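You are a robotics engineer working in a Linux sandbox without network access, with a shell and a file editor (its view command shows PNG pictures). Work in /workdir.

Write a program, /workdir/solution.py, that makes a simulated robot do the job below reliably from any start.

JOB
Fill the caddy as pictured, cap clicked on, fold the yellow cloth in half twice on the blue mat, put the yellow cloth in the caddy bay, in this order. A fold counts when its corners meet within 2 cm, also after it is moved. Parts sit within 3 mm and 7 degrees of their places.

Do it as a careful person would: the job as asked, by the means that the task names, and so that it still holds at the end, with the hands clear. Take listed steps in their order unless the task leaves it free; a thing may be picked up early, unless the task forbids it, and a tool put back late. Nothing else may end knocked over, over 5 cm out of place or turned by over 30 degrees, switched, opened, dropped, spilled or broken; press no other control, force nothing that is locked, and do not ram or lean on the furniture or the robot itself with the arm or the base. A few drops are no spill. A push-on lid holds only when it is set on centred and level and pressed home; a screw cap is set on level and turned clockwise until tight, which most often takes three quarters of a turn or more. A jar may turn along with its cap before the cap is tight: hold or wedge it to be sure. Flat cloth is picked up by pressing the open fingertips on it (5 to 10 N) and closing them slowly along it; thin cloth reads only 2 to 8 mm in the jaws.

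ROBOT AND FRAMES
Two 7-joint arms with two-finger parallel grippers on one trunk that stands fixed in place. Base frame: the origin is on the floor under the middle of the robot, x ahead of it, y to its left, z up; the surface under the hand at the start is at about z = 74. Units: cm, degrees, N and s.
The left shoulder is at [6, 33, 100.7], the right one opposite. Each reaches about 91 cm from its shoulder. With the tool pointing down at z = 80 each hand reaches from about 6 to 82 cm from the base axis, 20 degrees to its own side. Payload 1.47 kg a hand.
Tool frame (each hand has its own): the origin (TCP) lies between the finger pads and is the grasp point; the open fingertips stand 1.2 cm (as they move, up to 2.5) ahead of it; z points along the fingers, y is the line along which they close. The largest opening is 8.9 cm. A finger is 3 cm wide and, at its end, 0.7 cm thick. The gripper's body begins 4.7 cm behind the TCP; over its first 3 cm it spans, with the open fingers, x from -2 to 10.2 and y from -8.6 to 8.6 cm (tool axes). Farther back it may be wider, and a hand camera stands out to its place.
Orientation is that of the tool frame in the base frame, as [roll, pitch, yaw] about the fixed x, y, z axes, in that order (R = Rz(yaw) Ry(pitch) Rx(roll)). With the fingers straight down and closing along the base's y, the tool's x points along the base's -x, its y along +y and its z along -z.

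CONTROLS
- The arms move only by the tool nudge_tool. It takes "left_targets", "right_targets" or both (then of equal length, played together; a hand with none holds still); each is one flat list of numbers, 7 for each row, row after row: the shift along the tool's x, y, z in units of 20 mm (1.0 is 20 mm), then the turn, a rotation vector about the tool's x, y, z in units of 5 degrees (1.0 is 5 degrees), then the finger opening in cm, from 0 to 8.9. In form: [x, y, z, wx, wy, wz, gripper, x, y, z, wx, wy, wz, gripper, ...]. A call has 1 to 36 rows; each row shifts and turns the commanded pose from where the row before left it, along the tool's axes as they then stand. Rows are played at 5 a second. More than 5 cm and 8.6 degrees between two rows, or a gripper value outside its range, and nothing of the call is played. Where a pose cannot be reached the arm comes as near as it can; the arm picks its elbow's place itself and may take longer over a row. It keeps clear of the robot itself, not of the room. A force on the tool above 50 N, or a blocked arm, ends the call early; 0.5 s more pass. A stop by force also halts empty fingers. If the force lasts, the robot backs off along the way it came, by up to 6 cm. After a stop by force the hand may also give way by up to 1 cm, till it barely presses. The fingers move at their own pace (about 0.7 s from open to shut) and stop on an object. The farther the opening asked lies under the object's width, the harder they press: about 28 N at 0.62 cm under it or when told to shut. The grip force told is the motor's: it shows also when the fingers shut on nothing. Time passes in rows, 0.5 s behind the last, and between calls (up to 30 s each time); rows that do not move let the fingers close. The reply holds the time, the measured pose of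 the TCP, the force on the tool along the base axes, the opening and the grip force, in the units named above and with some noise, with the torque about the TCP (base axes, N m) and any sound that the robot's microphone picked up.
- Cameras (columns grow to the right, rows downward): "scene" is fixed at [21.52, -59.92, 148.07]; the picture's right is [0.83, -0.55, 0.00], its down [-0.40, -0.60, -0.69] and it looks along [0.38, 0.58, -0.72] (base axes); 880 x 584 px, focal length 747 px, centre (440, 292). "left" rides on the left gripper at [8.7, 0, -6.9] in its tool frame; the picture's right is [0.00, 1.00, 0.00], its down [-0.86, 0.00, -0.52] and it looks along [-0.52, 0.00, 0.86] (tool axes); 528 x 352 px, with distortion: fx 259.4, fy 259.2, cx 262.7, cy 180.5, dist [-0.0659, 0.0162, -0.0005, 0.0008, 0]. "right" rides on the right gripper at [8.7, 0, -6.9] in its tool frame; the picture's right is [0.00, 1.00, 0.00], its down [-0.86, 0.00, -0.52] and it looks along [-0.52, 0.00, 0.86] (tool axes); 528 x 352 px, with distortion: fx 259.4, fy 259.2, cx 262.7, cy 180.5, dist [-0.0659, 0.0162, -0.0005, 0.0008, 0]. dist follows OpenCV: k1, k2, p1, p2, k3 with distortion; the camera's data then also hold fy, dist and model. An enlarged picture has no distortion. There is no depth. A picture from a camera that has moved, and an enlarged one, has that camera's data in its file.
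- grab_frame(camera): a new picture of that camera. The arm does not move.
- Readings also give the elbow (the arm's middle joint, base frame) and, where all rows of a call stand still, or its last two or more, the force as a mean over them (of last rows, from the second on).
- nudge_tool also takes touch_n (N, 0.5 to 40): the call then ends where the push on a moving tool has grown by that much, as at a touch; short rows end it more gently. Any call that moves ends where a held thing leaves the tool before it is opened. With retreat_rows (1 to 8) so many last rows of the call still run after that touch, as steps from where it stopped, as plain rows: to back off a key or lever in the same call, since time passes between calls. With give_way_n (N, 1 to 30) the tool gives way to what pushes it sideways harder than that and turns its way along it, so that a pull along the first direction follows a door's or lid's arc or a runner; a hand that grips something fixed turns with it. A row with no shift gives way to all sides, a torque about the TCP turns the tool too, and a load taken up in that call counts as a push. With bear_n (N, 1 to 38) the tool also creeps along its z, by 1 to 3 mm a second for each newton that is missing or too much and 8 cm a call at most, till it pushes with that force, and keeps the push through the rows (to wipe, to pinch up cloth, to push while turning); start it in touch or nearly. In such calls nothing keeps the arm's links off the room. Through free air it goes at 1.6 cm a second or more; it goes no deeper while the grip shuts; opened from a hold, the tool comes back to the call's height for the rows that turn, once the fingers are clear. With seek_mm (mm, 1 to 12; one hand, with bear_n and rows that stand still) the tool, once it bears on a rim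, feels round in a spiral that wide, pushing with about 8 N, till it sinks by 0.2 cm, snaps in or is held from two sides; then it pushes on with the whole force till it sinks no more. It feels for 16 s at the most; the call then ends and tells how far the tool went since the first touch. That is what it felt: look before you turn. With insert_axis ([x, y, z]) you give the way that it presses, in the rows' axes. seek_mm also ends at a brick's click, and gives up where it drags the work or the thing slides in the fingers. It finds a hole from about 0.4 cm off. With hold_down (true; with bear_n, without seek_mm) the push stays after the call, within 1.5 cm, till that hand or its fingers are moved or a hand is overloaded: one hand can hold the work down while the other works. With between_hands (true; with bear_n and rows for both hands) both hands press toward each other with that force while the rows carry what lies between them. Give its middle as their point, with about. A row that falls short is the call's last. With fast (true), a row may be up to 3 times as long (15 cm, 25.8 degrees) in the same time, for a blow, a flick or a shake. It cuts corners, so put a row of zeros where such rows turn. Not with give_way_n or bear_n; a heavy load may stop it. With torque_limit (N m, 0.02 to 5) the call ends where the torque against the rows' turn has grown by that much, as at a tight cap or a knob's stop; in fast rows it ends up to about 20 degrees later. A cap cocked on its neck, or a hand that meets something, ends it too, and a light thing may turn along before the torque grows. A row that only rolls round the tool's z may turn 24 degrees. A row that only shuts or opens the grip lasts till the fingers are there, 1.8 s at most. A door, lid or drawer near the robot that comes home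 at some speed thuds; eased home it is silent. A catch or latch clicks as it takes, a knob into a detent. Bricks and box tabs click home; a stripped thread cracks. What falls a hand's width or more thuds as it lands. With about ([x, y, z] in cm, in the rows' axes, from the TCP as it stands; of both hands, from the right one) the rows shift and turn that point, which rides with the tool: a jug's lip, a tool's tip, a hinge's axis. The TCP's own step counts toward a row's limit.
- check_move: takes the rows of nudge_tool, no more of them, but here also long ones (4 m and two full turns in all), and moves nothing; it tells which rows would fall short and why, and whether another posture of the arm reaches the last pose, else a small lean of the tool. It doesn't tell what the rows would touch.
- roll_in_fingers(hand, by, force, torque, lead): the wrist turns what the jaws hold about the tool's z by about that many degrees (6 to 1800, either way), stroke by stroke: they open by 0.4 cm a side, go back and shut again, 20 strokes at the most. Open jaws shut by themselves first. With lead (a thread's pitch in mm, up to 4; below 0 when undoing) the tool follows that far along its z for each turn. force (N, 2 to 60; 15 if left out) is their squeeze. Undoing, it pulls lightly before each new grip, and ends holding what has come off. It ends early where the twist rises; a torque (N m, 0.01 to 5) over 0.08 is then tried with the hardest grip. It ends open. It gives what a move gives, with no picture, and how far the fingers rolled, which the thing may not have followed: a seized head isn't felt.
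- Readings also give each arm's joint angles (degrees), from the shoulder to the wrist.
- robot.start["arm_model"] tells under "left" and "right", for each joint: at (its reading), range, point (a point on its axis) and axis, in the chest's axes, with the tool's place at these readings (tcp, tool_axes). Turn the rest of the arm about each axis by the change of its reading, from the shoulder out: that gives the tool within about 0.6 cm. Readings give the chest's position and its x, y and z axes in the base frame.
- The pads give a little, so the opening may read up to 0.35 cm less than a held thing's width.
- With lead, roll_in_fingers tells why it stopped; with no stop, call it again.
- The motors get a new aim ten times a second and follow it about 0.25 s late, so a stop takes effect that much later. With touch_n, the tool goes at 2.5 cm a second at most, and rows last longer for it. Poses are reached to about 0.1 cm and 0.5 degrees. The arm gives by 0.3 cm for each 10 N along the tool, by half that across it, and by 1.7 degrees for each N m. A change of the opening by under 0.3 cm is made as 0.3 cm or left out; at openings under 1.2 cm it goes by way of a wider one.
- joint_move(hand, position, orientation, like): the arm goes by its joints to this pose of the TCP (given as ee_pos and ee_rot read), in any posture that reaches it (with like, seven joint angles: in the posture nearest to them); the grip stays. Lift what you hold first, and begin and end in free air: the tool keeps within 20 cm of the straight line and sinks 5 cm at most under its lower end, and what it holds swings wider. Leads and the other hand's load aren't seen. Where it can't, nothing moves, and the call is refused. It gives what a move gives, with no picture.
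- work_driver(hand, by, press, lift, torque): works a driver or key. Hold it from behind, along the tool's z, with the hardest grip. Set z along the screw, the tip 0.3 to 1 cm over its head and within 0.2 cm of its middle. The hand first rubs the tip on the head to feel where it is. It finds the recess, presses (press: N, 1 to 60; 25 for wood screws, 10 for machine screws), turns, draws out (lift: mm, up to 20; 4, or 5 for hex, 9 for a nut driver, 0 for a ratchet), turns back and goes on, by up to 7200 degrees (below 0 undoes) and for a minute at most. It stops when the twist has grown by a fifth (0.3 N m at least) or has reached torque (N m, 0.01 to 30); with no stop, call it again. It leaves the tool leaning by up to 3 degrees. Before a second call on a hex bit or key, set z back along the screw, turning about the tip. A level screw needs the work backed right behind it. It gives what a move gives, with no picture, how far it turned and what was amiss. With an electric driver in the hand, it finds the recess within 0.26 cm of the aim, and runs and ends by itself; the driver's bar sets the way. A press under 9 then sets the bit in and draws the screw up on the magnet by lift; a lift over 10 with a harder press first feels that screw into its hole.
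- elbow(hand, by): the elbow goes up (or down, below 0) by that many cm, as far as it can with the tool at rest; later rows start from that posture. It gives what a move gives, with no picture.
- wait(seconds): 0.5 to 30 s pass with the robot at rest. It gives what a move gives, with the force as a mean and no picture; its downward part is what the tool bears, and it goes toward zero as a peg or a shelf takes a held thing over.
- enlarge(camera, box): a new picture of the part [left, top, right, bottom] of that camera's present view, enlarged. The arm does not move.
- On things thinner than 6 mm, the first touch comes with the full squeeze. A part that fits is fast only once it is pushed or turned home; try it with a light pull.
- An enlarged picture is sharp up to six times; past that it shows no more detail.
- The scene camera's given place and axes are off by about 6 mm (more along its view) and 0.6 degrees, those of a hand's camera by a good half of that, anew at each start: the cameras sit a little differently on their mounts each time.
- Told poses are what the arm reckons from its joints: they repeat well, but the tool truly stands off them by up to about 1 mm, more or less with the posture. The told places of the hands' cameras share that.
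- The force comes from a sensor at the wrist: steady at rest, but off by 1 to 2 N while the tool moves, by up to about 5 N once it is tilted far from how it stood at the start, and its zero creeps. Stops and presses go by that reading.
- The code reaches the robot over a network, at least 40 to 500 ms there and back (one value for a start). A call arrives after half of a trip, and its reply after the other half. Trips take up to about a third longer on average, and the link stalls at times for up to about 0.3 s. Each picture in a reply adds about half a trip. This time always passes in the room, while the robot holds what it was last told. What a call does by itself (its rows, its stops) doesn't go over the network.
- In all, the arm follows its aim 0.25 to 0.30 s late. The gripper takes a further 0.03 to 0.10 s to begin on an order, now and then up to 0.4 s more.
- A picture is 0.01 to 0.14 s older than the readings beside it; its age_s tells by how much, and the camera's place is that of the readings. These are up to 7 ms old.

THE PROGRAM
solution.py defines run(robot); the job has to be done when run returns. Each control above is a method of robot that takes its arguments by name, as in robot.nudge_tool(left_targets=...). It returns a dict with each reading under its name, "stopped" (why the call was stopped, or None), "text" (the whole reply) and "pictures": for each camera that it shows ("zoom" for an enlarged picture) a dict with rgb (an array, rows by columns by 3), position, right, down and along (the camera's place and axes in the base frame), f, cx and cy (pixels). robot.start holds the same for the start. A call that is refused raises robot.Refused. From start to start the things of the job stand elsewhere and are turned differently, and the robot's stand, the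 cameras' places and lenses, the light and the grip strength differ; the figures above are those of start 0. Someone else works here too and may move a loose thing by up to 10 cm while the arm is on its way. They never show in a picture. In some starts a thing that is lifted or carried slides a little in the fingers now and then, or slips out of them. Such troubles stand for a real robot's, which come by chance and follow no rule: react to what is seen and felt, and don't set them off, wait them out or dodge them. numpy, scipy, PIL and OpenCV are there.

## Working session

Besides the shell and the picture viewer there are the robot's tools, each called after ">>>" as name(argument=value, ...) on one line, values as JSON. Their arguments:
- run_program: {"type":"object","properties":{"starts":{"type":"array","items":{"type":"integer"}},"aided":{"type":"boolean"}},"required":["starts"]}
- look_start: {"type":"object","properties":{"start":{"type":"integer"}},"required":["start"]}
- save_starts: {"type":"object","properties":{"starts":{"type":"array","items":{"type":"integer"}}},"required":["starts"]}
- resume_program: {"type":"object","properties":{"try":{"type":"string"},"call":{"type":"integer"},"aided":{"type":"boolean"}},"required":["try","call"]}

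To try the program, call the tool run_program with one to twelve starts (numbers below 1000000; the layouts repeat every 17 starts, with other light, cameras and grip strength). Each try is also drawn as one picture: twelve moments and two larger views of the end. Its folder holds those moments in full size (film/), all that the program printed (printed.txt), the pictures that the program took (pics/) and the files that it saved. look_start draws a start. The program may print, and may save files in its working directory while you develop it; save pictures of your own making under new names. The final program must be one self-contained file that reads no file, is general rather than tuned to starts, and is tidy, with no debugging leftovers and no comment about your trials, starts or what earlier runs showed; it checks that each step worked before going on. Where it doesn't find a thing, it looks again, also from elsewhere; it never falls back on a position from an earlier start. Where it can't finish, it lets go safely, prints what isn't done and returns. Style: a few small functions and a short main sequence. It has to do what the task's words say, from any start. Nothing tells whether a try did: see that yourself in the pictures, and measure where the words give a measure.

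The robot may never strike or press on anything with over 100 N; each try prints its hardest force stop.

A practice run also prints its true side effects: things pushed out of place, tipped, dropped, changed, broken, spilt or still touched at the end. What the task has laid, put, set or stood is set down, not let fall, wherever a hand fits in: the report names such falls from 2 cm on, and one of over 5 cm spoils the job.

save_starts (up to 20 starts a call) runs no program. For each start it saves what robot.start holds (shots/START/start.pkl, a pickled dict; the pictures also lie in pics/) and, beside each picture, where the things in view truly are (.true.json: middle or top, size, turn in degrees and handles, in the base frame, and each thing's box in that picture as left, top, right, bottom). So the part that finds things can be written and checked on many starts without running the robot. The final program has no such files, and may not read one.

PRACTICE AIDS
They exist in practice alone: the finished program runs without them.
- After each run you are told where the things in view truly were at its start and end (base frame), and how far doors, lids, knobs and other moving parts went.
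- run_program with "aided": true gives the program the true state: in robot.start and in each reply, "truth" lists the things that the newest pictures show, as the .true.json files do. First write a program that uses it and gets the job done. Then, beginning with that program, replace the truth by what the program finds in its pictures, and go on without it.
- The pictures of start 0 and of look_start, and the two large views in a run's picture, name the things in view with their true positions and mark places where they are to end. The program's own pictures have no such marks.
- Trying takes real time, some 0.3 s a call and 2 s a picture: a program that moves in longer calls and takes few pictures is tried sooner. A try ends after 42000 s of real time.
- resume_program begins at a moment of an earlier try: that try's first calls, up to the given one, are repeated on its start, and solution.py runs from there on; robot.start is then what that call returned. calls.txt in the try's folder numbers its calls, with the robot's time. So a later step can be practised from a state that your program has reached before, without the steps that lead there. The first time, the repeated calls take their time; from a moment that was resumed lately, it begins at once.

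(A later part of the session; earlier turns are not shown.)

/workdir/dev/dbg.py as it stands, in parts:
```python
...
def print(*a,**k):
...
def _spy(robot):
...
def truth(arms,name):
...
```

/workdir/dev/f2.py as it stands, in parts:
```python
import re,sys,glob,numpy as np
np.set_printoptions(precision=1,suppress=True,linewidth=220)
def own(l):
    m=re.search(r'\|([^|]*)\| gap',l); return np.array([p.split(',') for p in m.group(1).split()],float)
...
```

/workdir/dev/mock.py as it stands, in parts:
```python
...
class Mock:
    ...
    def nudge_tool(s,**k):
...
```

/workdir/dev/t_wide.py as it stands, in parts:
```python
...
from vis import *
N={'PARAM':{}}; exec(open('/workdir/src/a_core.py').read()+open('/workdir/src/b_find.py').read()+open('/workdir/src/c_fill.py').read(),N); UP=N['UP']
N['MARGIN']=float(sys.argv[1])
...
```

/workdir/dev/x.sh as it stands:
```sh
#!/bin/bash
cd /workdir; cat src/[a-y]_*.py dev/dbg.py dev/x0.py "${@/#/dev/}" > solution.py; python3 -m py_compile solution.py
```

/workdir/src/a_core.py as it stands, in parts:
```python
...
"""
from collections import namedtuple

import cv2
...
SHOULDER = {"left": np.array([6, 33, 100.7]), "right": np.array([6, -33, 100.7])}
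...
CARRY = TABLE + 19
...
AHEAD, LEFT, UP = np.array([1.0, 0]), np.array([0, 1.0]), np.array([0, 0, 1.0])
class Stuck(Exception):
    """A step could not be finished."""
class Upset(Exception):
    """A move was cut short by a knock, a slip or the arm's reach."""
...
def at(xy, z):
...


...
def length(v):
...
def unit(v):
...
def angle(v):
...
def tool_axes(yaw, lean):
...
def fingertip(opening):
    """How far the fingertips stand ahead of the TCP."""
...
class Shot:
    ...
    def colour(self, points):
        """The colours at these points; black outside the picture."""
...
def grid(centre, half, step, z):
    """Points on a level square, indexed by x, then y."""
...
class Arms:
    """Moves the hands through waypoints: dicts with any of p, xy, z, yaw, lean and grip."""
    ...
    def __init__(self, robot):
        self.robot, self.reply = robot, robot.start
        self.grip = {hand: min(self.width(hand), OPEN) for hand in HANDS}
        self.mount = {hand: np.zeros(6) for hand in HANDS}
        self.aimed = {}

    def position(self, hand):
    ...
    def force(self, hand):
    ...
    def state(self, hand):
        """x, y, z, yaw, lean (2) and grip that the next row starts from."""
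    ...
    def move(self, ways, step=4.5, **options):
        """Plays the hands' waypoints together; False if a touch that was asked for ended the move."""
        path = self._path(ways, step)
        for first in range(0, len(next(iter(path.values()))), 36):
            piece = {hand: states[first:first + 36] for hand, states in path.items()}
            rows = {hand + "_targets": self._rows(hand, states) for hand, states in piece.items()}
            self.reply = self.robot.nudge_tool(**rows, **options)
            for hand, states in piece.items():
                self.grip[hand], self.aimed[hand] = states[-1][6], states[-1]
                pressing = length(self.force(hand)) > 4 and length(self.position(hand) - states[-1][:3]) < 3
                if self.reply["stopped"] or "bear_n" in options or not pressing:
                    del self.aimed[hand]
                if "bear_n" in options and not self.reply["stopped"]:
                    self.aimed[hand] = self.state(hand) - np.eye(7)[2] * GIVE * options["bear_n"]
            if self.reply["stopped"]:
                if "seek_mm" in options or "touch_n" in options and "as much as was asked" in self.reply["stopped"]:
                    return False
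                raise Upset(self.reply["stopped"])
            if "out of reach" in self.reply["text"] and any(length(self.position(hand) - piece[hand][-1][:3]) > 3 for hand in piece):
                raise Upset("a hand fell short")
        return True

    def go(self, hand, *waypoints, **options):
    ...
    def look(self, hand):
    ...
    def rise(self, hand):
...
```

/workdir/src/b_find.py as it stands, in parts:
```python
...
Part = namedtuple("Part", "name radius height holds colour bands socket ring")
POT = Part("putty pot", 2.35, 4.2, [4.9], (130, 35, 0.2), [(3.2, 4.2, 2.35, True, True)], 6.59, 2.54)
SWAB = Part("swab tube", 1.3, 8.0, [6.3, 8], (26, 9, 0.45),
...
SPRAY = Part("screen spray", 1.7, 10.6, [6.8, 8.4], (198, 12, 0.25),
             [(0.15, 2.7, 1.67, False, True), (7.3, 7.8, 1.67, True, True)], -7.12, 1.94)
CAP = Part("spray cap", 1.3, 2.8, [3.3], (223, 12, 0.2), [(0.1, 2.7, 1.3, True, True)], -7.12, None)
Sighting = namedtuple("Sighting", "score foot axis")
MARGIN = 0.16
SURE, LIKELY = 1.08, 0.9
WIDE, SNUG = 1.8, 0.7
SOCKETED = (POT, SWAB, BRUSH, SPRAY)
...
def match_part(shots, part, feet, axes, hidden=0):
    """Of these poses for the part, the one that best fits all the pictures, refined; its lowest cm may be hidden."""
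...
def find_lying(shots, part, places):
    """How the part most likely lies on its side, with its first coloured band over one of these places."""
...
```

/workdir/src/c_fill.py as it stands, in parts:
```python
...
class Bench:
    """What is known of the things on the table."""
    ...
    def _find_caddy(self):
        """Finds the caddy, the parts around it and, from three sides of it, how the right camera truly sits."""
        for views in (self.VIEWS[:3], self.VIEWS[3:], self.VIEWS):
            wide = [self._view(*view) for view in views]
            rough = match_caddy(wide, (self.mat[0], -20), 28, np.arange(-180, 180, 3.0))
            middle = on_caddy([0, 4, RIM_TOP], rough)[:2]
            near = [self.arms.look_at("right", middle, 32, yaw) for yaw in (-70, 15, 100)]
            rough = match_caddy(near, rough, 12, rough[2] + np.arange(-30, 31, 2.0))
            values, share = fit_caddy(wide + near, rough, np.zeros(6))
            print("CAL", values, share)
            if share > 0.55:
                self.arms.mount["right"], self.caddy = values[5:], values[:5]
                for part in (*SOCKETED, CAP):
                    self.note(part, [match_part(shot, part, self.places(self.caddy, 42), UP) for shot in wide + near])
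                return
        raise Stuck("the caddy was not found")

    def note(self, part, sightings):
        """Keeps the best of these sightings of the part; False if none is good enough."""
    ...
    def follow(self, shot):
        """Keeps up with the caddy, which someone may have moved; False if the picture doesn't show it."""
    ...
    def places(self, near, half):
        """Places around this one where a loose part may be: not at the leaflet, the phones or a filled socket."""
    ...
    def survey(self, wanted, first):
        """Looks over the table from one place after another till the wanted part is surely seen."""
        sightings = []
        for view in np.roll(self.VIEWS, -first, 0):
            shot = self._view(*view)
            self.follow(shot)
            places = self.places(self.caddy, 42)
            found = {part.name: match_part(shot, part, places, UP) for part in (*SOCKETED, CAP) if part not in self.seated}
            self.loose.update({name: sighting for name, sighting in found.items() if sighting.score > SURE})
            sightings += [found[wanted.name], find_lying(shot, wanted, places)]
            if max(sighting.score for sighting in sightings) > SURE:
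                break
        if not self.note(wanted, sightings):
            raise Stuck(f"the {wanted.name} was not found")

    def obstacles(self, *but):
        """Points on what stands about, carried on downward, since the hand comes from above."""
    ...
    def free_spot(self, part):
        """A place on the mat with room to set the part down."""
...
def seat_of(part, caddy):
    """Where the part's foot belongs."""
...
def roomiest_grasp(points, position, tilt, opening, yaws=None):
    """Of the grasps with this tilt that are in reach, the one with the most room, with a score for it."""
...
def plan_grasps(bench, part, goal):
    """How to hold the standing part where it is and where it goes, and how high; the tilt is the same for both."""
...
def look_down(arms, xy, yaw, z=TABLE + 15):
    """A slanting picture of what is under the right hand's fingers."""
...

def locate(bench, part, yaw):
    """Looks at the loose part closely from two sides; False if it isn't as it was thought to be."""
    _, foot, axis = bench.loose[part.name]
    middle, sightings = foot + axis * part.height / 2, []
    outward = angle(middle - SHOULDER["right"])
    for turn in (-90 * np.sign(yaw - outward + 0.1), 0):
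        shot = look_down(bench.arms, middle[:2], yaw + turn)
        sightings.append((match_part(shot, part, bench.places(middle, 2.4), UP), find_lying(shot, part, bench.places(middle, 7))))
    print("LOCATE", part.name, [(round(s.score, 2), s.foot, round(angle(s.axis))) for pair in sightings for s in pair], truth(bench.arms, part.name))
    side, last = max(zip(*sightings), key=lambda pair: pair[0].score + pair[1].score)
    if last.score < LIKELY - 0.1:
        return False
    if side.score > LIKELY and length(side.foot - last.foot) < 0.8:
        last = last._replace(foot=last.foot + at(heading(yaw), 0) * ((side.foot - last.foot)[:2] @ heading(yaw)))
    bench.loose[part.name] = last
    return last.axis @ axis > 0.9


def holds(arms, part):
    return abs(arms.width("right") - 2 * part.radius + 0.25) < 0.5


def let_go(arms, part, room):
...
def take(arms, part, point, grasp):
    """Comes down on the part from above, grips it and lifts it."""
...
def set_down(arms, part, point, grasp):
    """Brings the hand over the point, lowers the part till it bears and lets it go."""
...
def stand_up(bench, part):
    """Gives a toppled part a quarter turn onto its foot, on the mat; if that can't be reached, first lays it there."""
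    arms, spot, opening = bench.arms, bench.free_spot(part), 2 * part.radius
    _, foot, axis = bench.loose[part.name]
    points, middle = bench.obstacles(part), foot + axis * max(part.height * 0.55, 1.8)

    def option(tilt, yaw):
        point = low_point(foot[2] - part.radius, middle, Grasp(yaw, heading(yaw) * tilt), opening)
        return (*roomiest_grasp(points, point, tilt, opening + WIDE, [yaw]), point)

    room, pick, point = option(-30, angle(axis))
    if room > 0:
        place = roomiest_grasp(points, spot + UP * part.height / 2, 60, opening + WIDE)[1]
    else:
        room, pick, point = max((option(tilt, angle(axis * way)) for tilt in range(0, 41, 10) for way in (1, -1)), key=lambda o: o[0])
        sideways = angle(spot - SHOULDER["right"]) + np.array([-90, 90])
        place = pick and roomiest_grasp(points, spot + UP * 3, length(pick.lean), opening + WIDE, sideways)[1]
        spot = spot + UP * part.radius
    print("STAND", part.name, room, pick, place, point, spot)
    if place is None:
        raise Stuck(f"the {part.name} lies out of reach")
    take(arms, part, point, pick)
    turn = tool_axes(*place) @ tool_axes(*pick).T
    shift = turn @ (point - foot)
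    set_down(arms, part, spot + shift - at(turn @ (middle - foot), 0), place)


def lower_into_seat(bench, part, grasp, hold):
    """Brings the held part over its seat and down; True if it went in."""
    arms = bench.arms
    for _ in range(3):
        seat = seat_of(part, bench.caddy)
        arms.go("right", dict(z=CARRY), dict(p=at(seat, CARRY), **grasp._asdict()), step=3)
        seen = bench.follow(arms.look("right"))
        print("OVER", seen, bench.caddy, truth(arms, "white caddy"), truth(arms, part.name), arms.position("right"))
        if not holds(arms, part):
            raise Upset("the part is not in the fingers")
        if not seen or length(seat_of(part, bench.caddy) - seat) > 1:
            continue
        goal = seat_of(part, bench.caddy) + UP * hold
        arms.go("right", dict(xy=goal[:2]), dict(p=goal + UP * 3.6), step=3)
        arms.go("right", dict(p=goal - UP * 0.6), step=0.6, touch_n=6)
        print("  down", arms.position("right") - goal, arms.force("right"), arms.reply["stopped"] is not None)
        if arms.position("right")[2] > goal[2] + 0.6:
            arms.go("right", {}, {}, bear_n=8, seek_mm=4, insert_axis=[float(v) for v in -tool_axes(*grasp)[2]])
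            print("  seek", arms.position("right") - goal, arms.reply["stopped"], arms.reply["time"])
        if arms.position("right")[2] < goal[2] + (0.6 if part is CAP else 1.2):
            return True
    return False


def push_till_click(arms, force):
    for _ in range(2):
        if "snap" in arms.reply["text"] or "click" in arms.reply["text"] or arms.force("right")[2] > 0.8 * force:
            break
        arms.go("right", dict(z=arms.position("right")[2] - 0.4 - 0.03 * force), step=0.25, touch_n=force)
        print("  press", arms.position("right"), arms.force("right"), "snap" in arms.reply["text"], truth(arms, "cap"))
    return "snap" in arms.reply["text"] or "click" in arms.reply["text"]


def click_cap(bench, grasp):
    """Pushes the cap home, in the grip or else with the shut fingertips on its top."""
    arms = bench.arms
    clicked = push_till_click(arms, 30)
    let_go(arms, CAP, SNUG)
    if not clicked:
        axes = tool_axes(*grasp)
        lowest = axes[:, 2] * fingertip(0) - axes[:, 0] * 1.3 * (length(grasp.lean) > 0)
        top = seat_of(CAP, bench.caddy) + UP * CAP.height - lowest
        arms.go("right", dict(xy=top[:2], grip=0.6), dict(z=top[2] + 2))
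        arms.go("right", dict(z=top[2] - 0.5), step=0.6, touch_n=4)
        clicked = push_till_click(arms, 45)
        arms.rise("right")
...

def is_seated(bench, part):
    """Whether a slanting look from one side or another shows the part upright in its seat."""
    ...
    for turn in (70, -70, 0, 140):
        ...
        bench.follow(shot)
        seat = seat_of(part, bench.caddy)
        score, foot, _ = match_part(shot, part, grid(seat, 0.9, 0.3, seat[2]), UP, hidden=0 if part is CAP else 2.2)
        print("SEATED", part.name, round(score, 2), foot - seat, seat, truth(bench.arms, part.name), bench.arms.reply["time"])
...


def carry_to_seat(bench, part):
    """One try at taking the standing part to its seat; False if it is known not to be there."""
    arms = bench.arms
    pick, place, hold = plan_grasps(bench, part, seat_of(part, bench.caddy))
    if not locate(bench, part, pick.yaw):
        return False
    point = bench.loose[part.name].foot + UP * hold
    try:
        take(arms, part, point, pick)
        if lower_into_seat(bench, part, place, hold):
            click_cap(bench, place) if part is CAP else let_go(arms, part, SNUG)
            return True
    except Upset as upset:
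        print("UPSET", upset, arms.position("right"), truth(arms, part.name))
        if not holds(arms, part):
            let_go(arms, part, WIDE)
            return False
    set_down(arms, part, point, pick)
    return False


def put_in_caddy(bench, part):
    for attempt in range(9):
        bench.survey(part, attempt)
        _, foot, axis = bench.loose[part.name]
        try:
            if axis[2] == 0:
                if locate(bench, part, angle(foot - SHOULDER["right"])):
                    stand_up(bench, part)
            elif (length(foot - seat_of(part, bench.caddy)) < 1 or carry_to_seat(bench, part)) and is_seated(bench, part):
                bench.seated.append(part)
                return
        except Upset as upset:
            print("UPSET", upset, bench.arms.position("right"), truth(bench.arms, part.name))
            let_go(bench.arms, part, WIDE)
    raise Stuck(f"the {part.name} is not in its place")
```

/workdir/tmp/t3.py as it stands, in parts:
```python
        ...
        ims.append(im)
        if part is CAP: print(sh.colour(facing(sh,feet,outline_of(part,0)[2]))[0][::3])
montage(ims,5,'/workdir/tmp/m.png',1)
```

```bash
cd /workdir; python3 - <<'E'
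s=open('src/b_find.py').read()
s=s.replace("MARGIN = 0.16\n","").replace("MARGIN)","0.2)").replace("2.35, 4.2, [4.9]","2.35, 4.2, [5.2]")
open('src/b_find.py','w').write(s)
s=open('src/a_core.py').read()
s=s.replace("/ 7.8)","/ 7)")
s=s.replace("        self.aimed = {}\n","        self.aimed, self.clicked = {}, False\n")
s=s.replace("""            self.reply = self.robot.nudge_tool(**rows, **options)
""","""            self.reply = self.robot.nudge_tool(**rows, **options)
            self.clicked |= re.search("heard:.*(snap|click)", self.reply["text"]) is not None
""")
s=s.replace("from collections import namedtuple\n","import re\nfrom collections import namedtuple\n")
open('src/a_core.py','w').write(s)
s=open('src/c_fill.py').read()
s=s.replace("match_part(shot, part, self.places(self.caddy, 42), UP)","match_part([shot], part, self.places(self.caddy, 42), UP)")
s=s.replace("match_part(shot, part, places, UP)","match_part([shot], part, places, UP)").replace("find_lying(shot, wanted","find_lying([shot], wanted")
s=s.replace("match_part(shot, part, grid(seat","match_part([shot], part, grid(seat")
a=s.index("def locate"); b=s.index("def holds")
s=s[:a]+'''def locate(bench, part):
    """Looks at the loose part closely from two sides; False if it isn't there."""
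    _, foot, axis = bench.loose[part.name]
    middle = foot + axis * part.height / 2
    outward = angle(middle - SHOULDER["right"])
    shots = [look_down(bench.arms, middle[:2], outward + turn) for turn in (-45, 45)]
    return bench.note(part, [match_part(shots, part, bench.places(middle, 2.4), UP), find_lying(shots, part, bench.places(middle, 7))])


def tell_cap_ends(bench):
    """Looks at the lying cap's far end: if that is dark, it is the open one, the cap's foot."""
    score, foot, axis = bench.loose[CAP.name]
    middle, half = foot + axis * CAP.height / 2, CAP.height / 2
    axis = axis * np.sign(axis @ (middle - SHOULDER["right"]))
    shot = look_down(bench.arms, middle[:2], angle(axis))
    end, side = shot.colour(middle + np.array([axis * half + UP * 0.3, UP * CAP.radius])).sum(1)
    print("ENDS", end, side, axis)
    axis = -axis if end < 0.6 * side else axis
    bench.loose[CAP.name] = Sighting(score, middle - axis * half, axis)


'''+s[b:]
s=s.replace('''    arms, spot, opening = bench.arms, bench.free_spot(part), 2 * part.radius
''','''    if part is CAP:
        tell_cap_ends(bench)
    arms, spot, opening = bench.arms, bench.free_spot(part), 2 * part.radius
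''')
s=s.replace('''    for _ in range(3):
        seat = seat_of(part, bench.caddy)
        arms.go("right", dict(z=CARRY), dict(p=at(seat, CARRY), **grasp._asdict()), step=3)
        seen = bench.follow(arms.look("right"))
''','''    for back in (0, 10, 0, 16):
        seat = seat_of(part, bench.caddy)
        lookout = seat[:2] + unit(bench.caddy[:2] - seat[:2]) * back
        arms.go("right", dict(z=CARRY), dict(p=at(lookout, CARRY), **grasp._asdict()), step=3)
        seen = bench.follow(arms.look("right"))
''')
s=s.replace('''dict(xy=goal[:2]), dict(p=goal + UP * 3.6), step=3)''','''dict(xy=goal[:2]), dict(p=goal + UP * 3.6), step=3)''')
a=s.index("def push_till_click"); b=s.index("def is_seated")
s=s[:a]+'''def push_till_click(arms, force):
    for _ in range(2):
        if not arms.clicked and arms.force("right")[2] < 0.8 * force:
            arms.go("right", dict(z=arms.state("right")[2] - 0.05 * force), step=0.25, touch_n=force)
            print("  press", arms.position("right"), arms.force("right"), arms.clicked, truth(arms, "cap"))


def press_cap(bench):
    """Pushes the cap home with the shut fingertips on its top."""
    arms, top = bench.arms, seat_of(CAP, bench.caddy) + UP * CAP.height
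    points = bench.obstacles(CAP, SPRAY)
    grasp = max((roomiest_grasp(points, top + UP * 2.4, tilt, 0) for tilt in range(0, 46, 5)), key=lambda pair: pair[0])[1]
    axes = tool_axes(*grasp)
    point = top - axes[:, 2] * fingertip(0) + axes[:, 0] * 1.3 * (length(grasp.lean) > 0)
    arms.go("right", dict(p=at(point, CARRY + 1), **grasp._asdict(), grip=0.6), dict(z=point[2] + 2))
    arms.go("right", dict(z=point[2] - 0.5), step=0.6, touch_n=4)
    push_till_click(arms, 40)
    arms.rise("right")


'''+s[b:]
a=s.index("def carry_to_seat")
s=s[:a]+'''def carry_to_seat(bench, part):
    """Takes the standing part to its seat, or, if it won't go in, back to where it stood."""
    arms = bench.arms
    pick, place, hold = plan_grasps(bench, part, seat_of(part, bench.caddy))
    point = bench.loose[part.name].foot + UP * hold
    try:
        take(arms, part, point, pick)
        if lower_into_seat(bench, part, place, hold):
            if part is CAP:
                push_till_click(arms, 28)
            return let_go(arms, part, SNUG)
    except Upset:
        if not holds(arms, part):
            raise
    set_down(arms, part, point, pick)


def put_in_caddy(bench, part):
    bench.arms.clicked = False
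    for attempt in range(9):
        bench.survey(part, attempt)
        try:
            if not locate(bench, part):
                continue
            if bench.loose[part.name].axis[2] == 0:
                stand_up(bench, part)
                continue
            carry_to_seat(bench, part)
        except Upset as upset:
            print("UPSET", upset, bench.arms.position("right"), truth(bench.arms, part.name))
            let_go(bench.arms, part, WIDE)
        if is_seated(bench, part):
            return bench.seated.append(part)
    raise Stuck(f"the {part.name} is not in its place")


def fill_caddy(bench):
    for part in (*SOCKETED, CAP):
        put_in_caddy(bench, part)
    for _ in range(2):
        if not bench.arms.clicked:
            press_cap(bench)
    if not bench.arms.clicked:
        raise Stuck("the cap did not click on")
'''
open('src/c_fill.py','w').write(s)
E
cat > dev/m4.py <<'E'
def run(robot):
    arms=Arms(_spy(robot)); global lower_into_seat
    real=lower_into_seat; done=set()
    bench=Bench(arms); print('MAT',bench.mat,truth(arms,'blue mat'),truth(arms,'white caddy'))
    rng=np.random.default_rng(int(abs(bench.caddy[0])*1000))
    def dropper(bench,part,grasp,hold):
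        if part.name in done: return real(bench,part,grasp,hold)
        done.add(part.name); s=arms.state('right'); f=rng.uniform(0,0.9); g=np.r_[at(seat_of(part,bench.caddy),CARRY),grasp.yaw,grasp.lean]
        w=lambda f,**k: dict(p=(s[:6]+(g-s[:6])*f)[:3],yaw=(s[:6]+(g-s[:6])*f)[3],lean=(s[:6]+(g-s[:6])*f)[4:6],**k)
        print('DROP',part.name,round(f,2))
        arms.go('right',w(max(f-0.15,0)),w(min(f+0.3,1),grip=2*part.radius+2),{},{},step=3); raise Upset('dropped')
    lower_into_seat=dropper
    for part in (*SOCKETED,CAP):
        try: put_in_caddy(bench,part); print('OK',part.name)
        except (Stuck,Upset,robot.Refused) as e:
            print('END',part.name,repr(e),truth(arms,part.name))
            if part is SPRAY: return
    if part in bench.seated and not arms.clicked: press_cap(bench); print('CLICKED',arms.clicked)
E
cat > dev/m1.py <<'E'
def run(robot):
    arms=Arms(_spy(robot))
    try:
        bench=Bench(arms); print('MAT',bench.mat,truth(arms,'blue mat'),truth(arms,'white caddy'))
        fill_caddy(bench)
        print('DONE')
    except (Stuck,Upset,robot.Refused) as e: print('END',repr(e))
E
dev/x.sh m4.py; python3 dev/t_plan.py; cat dev/mock.py | head -60
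```

```text
 0 t 0 h5.2  1.2@  61  0.8@  61 | t 0 h6.3  1.2@  53  1.1@  23 | t 0 h9.0  1.2@  49  1.1@   5 | t 0 h6.8  1.2@  31  1.1@  27 | t 0 h3.3  1.2@  34  1.1@  37 8s
 1 t 0 h5.2  1.2@  40  0.8@  47 | t 0 h8.0  1.2@  50  1.2@  44 | t 0 h9.0  1.2@  36  1.1@   3 | t 0 h6.8  1.2@  33  1.1@  11 | t 0 h3.3  1.0@ -48  1.2@  21 8s
 2 t 0 h5.2  1.0@  14  0.8@  43 | t 0 h6.3  1.2@  67  1.1@  78 | t 0 h9.0  1.2@  52  1.1@  84 | t 0 h6.8  1.2@  27  1.1@  69 | t 0 h3.3  1.1@  69  1.1@  59 9s
 3 t 0 h5.2  1.0@  73  0.8@  38 | t 0 h6.3  1.2@  68  1.1@  74 | t 0 h9.0  1.2@  54  1.1@  88 | t 0 h6.8  1.2@  26  1.2@  72 | t 0 h3.3  1.2@  26  1.2@  62 8s
 4 t 0 h5.2  1.2@  49  0.8@  41 | t 0 h8.0  1.2@  37  1.2@  35 | t 0 h9.0  1.2@  49  1.1@  91 | t 0 h6.8  1.2@  20  1.1@  75 | t 0 h3.3  1.1@  89  1.1@  65 8s
 5 t10 h5.2  1.2@  60  0.6@ -39 | t15 h6.3  1.1@ -13  1.1@  55 | t30 h9.0  1.2@  45  1.1@  78 | t30 h8.4  1.2@  36  0.7@  71 | t20 h3.3  1.2@  54  1.2@  51 5s
 6 t 0 h5.2  1.2@  60  0.8@  33 | t 0 h6.3  1.2@  37  1.2@  24 | t 0 h9.0  1.2@  39  1.2@  14 | t10 h6.8  1.2@  24  1.1@  14 | t10 h3.3  1.2@  21  1.2@  34 7s
 7 t 0 h5.2  1.2@  62  0.8@  51 | t 0 h6.3  1.2@  50  1.1@  74 | t 0 h9.0  1.2@  48  1.1@  89 | t 0 h6.8  1.2@  71  1.1@  73 | t 0 h3.3  0.9@-102  1.1@  63 7s
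 8 t 0 h5.2  1.2@  45  0.8@  35 | t10 h6.3  1.2@  11  1.2@  35 | t15 h9.0  1.2@  34  1.2@  15 | t30 h8.4  1.2@  20  0.9@  15 | t30 h3.3  1.1@  -3  1.2@  35 5s
 9 t 0 h5.2  1.2@  68  0.8@  50 | t 0 h6.3  1.2@  70  1.1@   7 | t 0 h9.0  1.2@  59  1.1@  -4 | t 0 h6.8  1.2@  37  1.1@  14 | t 0 h3.3  1.1@   3  1.2@  24 8s
10 t 0 h5.2  1.2@  62  0.8@  42 | t 0 h6.3  1.1@  85  1.1@  76 | t 5 h9.0  1.2@  53  1.1@  79 | t10 h8.4  1.2@  35  1.2@  73 | t10 h3.3  1.2@  70  1.2@  53 6s
11 t45 h5.2  1.0@ -66  0.7@  39 | t30 h8.0  1.1@ -34  1.2@  23 | t40 h9.0  1.2@  31  0.3@  45 | t30 h8.4  1.2@  20 -0.2@   9 | t35 h3.3  1.2@  25  1.2@  29 4s
12 t15 h5.2  1.2@  55  0.7@  41 | t 5 h8.0  1.2@  23  1.2@  54 | t 5 h7.4  1.1@  81  1.1@ -14 | t 0 h6.8  1.2@  24  1.1@   9 | t 0 h3.3  1.2@  25  1.1@  19 6s
13 t 0 h5.2  1.1@  16  0.8@  36 | t 0 h6.3  1.2@  47  1.2@  16 | t 0 h9.0  1.2@  28  1.1@   6 | t 5 h6.8  1.2@  25  1.2@  16 | t15 h3.3  1.0@ -44  1.2@  36 6s
14 t30 h5.2  1.0@ -25  0.4@  16 | t35 h8.0  0.9@ -93  1.2@  30 | t40 h9.0  1.2@  42  0.2@  42 | t40 h8.4  1.2@  31 -0.2@   6 | t40 h3.3  1.2@  33  1.2@  36 5s
15 t15 h5.2  1.2@  63  0.8@  64 | t 0 h6.3  1.2@  44  1.1@  25 | t 0 h9.0  1.2@  44  1.1@  16 | t 0 h6.8  1.2@  36  1.1@  27 | t 0 h3.3  1.2@  30  1.2@  47 8s
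16 t35 h5.2  1.1@   4  0.8@  38 | t15 h8.0  1.2@  32  1.2@  50 | t10 h5.6  1.2@  56  0.8@   2 | t 0 h6.8  1.2@  35  1.1@  14 | t 0 h3.3  1.1@   6  1.1@  34 6s
import sys,pickle,glob,re,os; sys.path.insert(0,'/workdir/dev'); import numpy as np
from scipy.spatial.transform import Rotation as R
from vis import loadpic
class Mock:
    "integrates rows; gives back the saved pictures of a run, in order"
    class Refused(Exception): pass
    def __init__(s,run,k,held=0.9):
        s.start=pickle.load(open(f'/workdir/shots/{k}/start.pkl','rb')); s.r={a:b for a,b in s.start.items() if a!='pictures'}; s.held=held
        s.pics=[f[:-4] for f in sorted(glob.glob(f'/workdir/runs/{run}_start{k}/pics/*.png')) if '/000_' not in f and ('left' in f or 'right' in f)]; s.t=0; s.n=0
    def out(s,**k): s.n+=1; return {**s.r,'stopped':None,'text':'','time':round(s.t,1),**k}
    def nudge_tool(s,**k):
        for h in ('left','right'):
            if not k.get(h+"_targets"): continue
            rows=k[h+"_targets"]
            rows=np.reshape(rows,(-1,7)); assert len(rows)<=36
            p=np.array(s.r[h+'_ee_pos'],float); M=R.from_euler('xyz',s.r[h+'_ee_rot'],degrees=True)
            for w in rows:
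                assert np.linalg.norm(w[:3])*2<=5 and np.linalg.norm(w[3:6])*5<=8.6 and 0<=w[6]<=8.9,w
                p=p+M.apply(w[:3]*2); M=M*R.from_rotvec(w[3:6]*5,degrees=True)
                d=np.linalg.norm(p-24*M.as_matrix()[:,2]-(6,33 if h=='left' else -33,100.7))
                if d>69.5: print('   REACH',h,p.round(1),round(d,1))
            sh=33 if h=='left' else -33; j=list(s.r[h+'_joint angles']); old=R.from_euler('xyz',s.r[h+'_ee_rot'],degrees=True); sg=1 if h=='left' else -1
            j[6]+=sg*(-rows[:,5].sum()*5-np.degrees(np.arctan2(p[1]-sh,p[0]-6)-np.arctan2(s.r[h+'_ee_pos'][1]-sh,s.r[h+'_ee_pos'][0]-6)))
            if abs(j[6])>170: print('   WRIST',h,j[6])
            s.r[h+'_joint angles']=j; s.r[h+'_ee_pos']=p; s.r[h+'_ee_rot']=M.as_euler('xyz',degrees=True); s.r[h+'_gripper_width']=max(rows[-1,6],s.held)
        s.t+=len(rows)*0.2+0.9
        return s.out()
    def joint_move(s,hand,position,orientation,like):
        s.r[hand+'_ee_pos']=position; s.r[hand+'_ee_rot']=orientation; s.r[hand+'_joint angles']=like; return s.out()
    def grab_frame(s,camera):
        if camera=='scene': return s.out()
        return s.out(pictures={camera:loadpic(s.pics.pop(0) if len(s.pics)>1 else s.pics[0])})
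    def __getattr__(s,n): return lambda **k: s.out()
if __name__=='__main__':
    os.chdir('/workdir/tmp'); src=open('/workdir/solution.py').read().replace("with open('log.txt','a') as f: builtins.print(*a,file=f,**k)","builtins.print(*a,**k)")
    g={}; exec(compile(src,'/workdir/solution.py','exec'),g); g['run'](Mock(sys.argv[1],int(sys.argv[2])))
```

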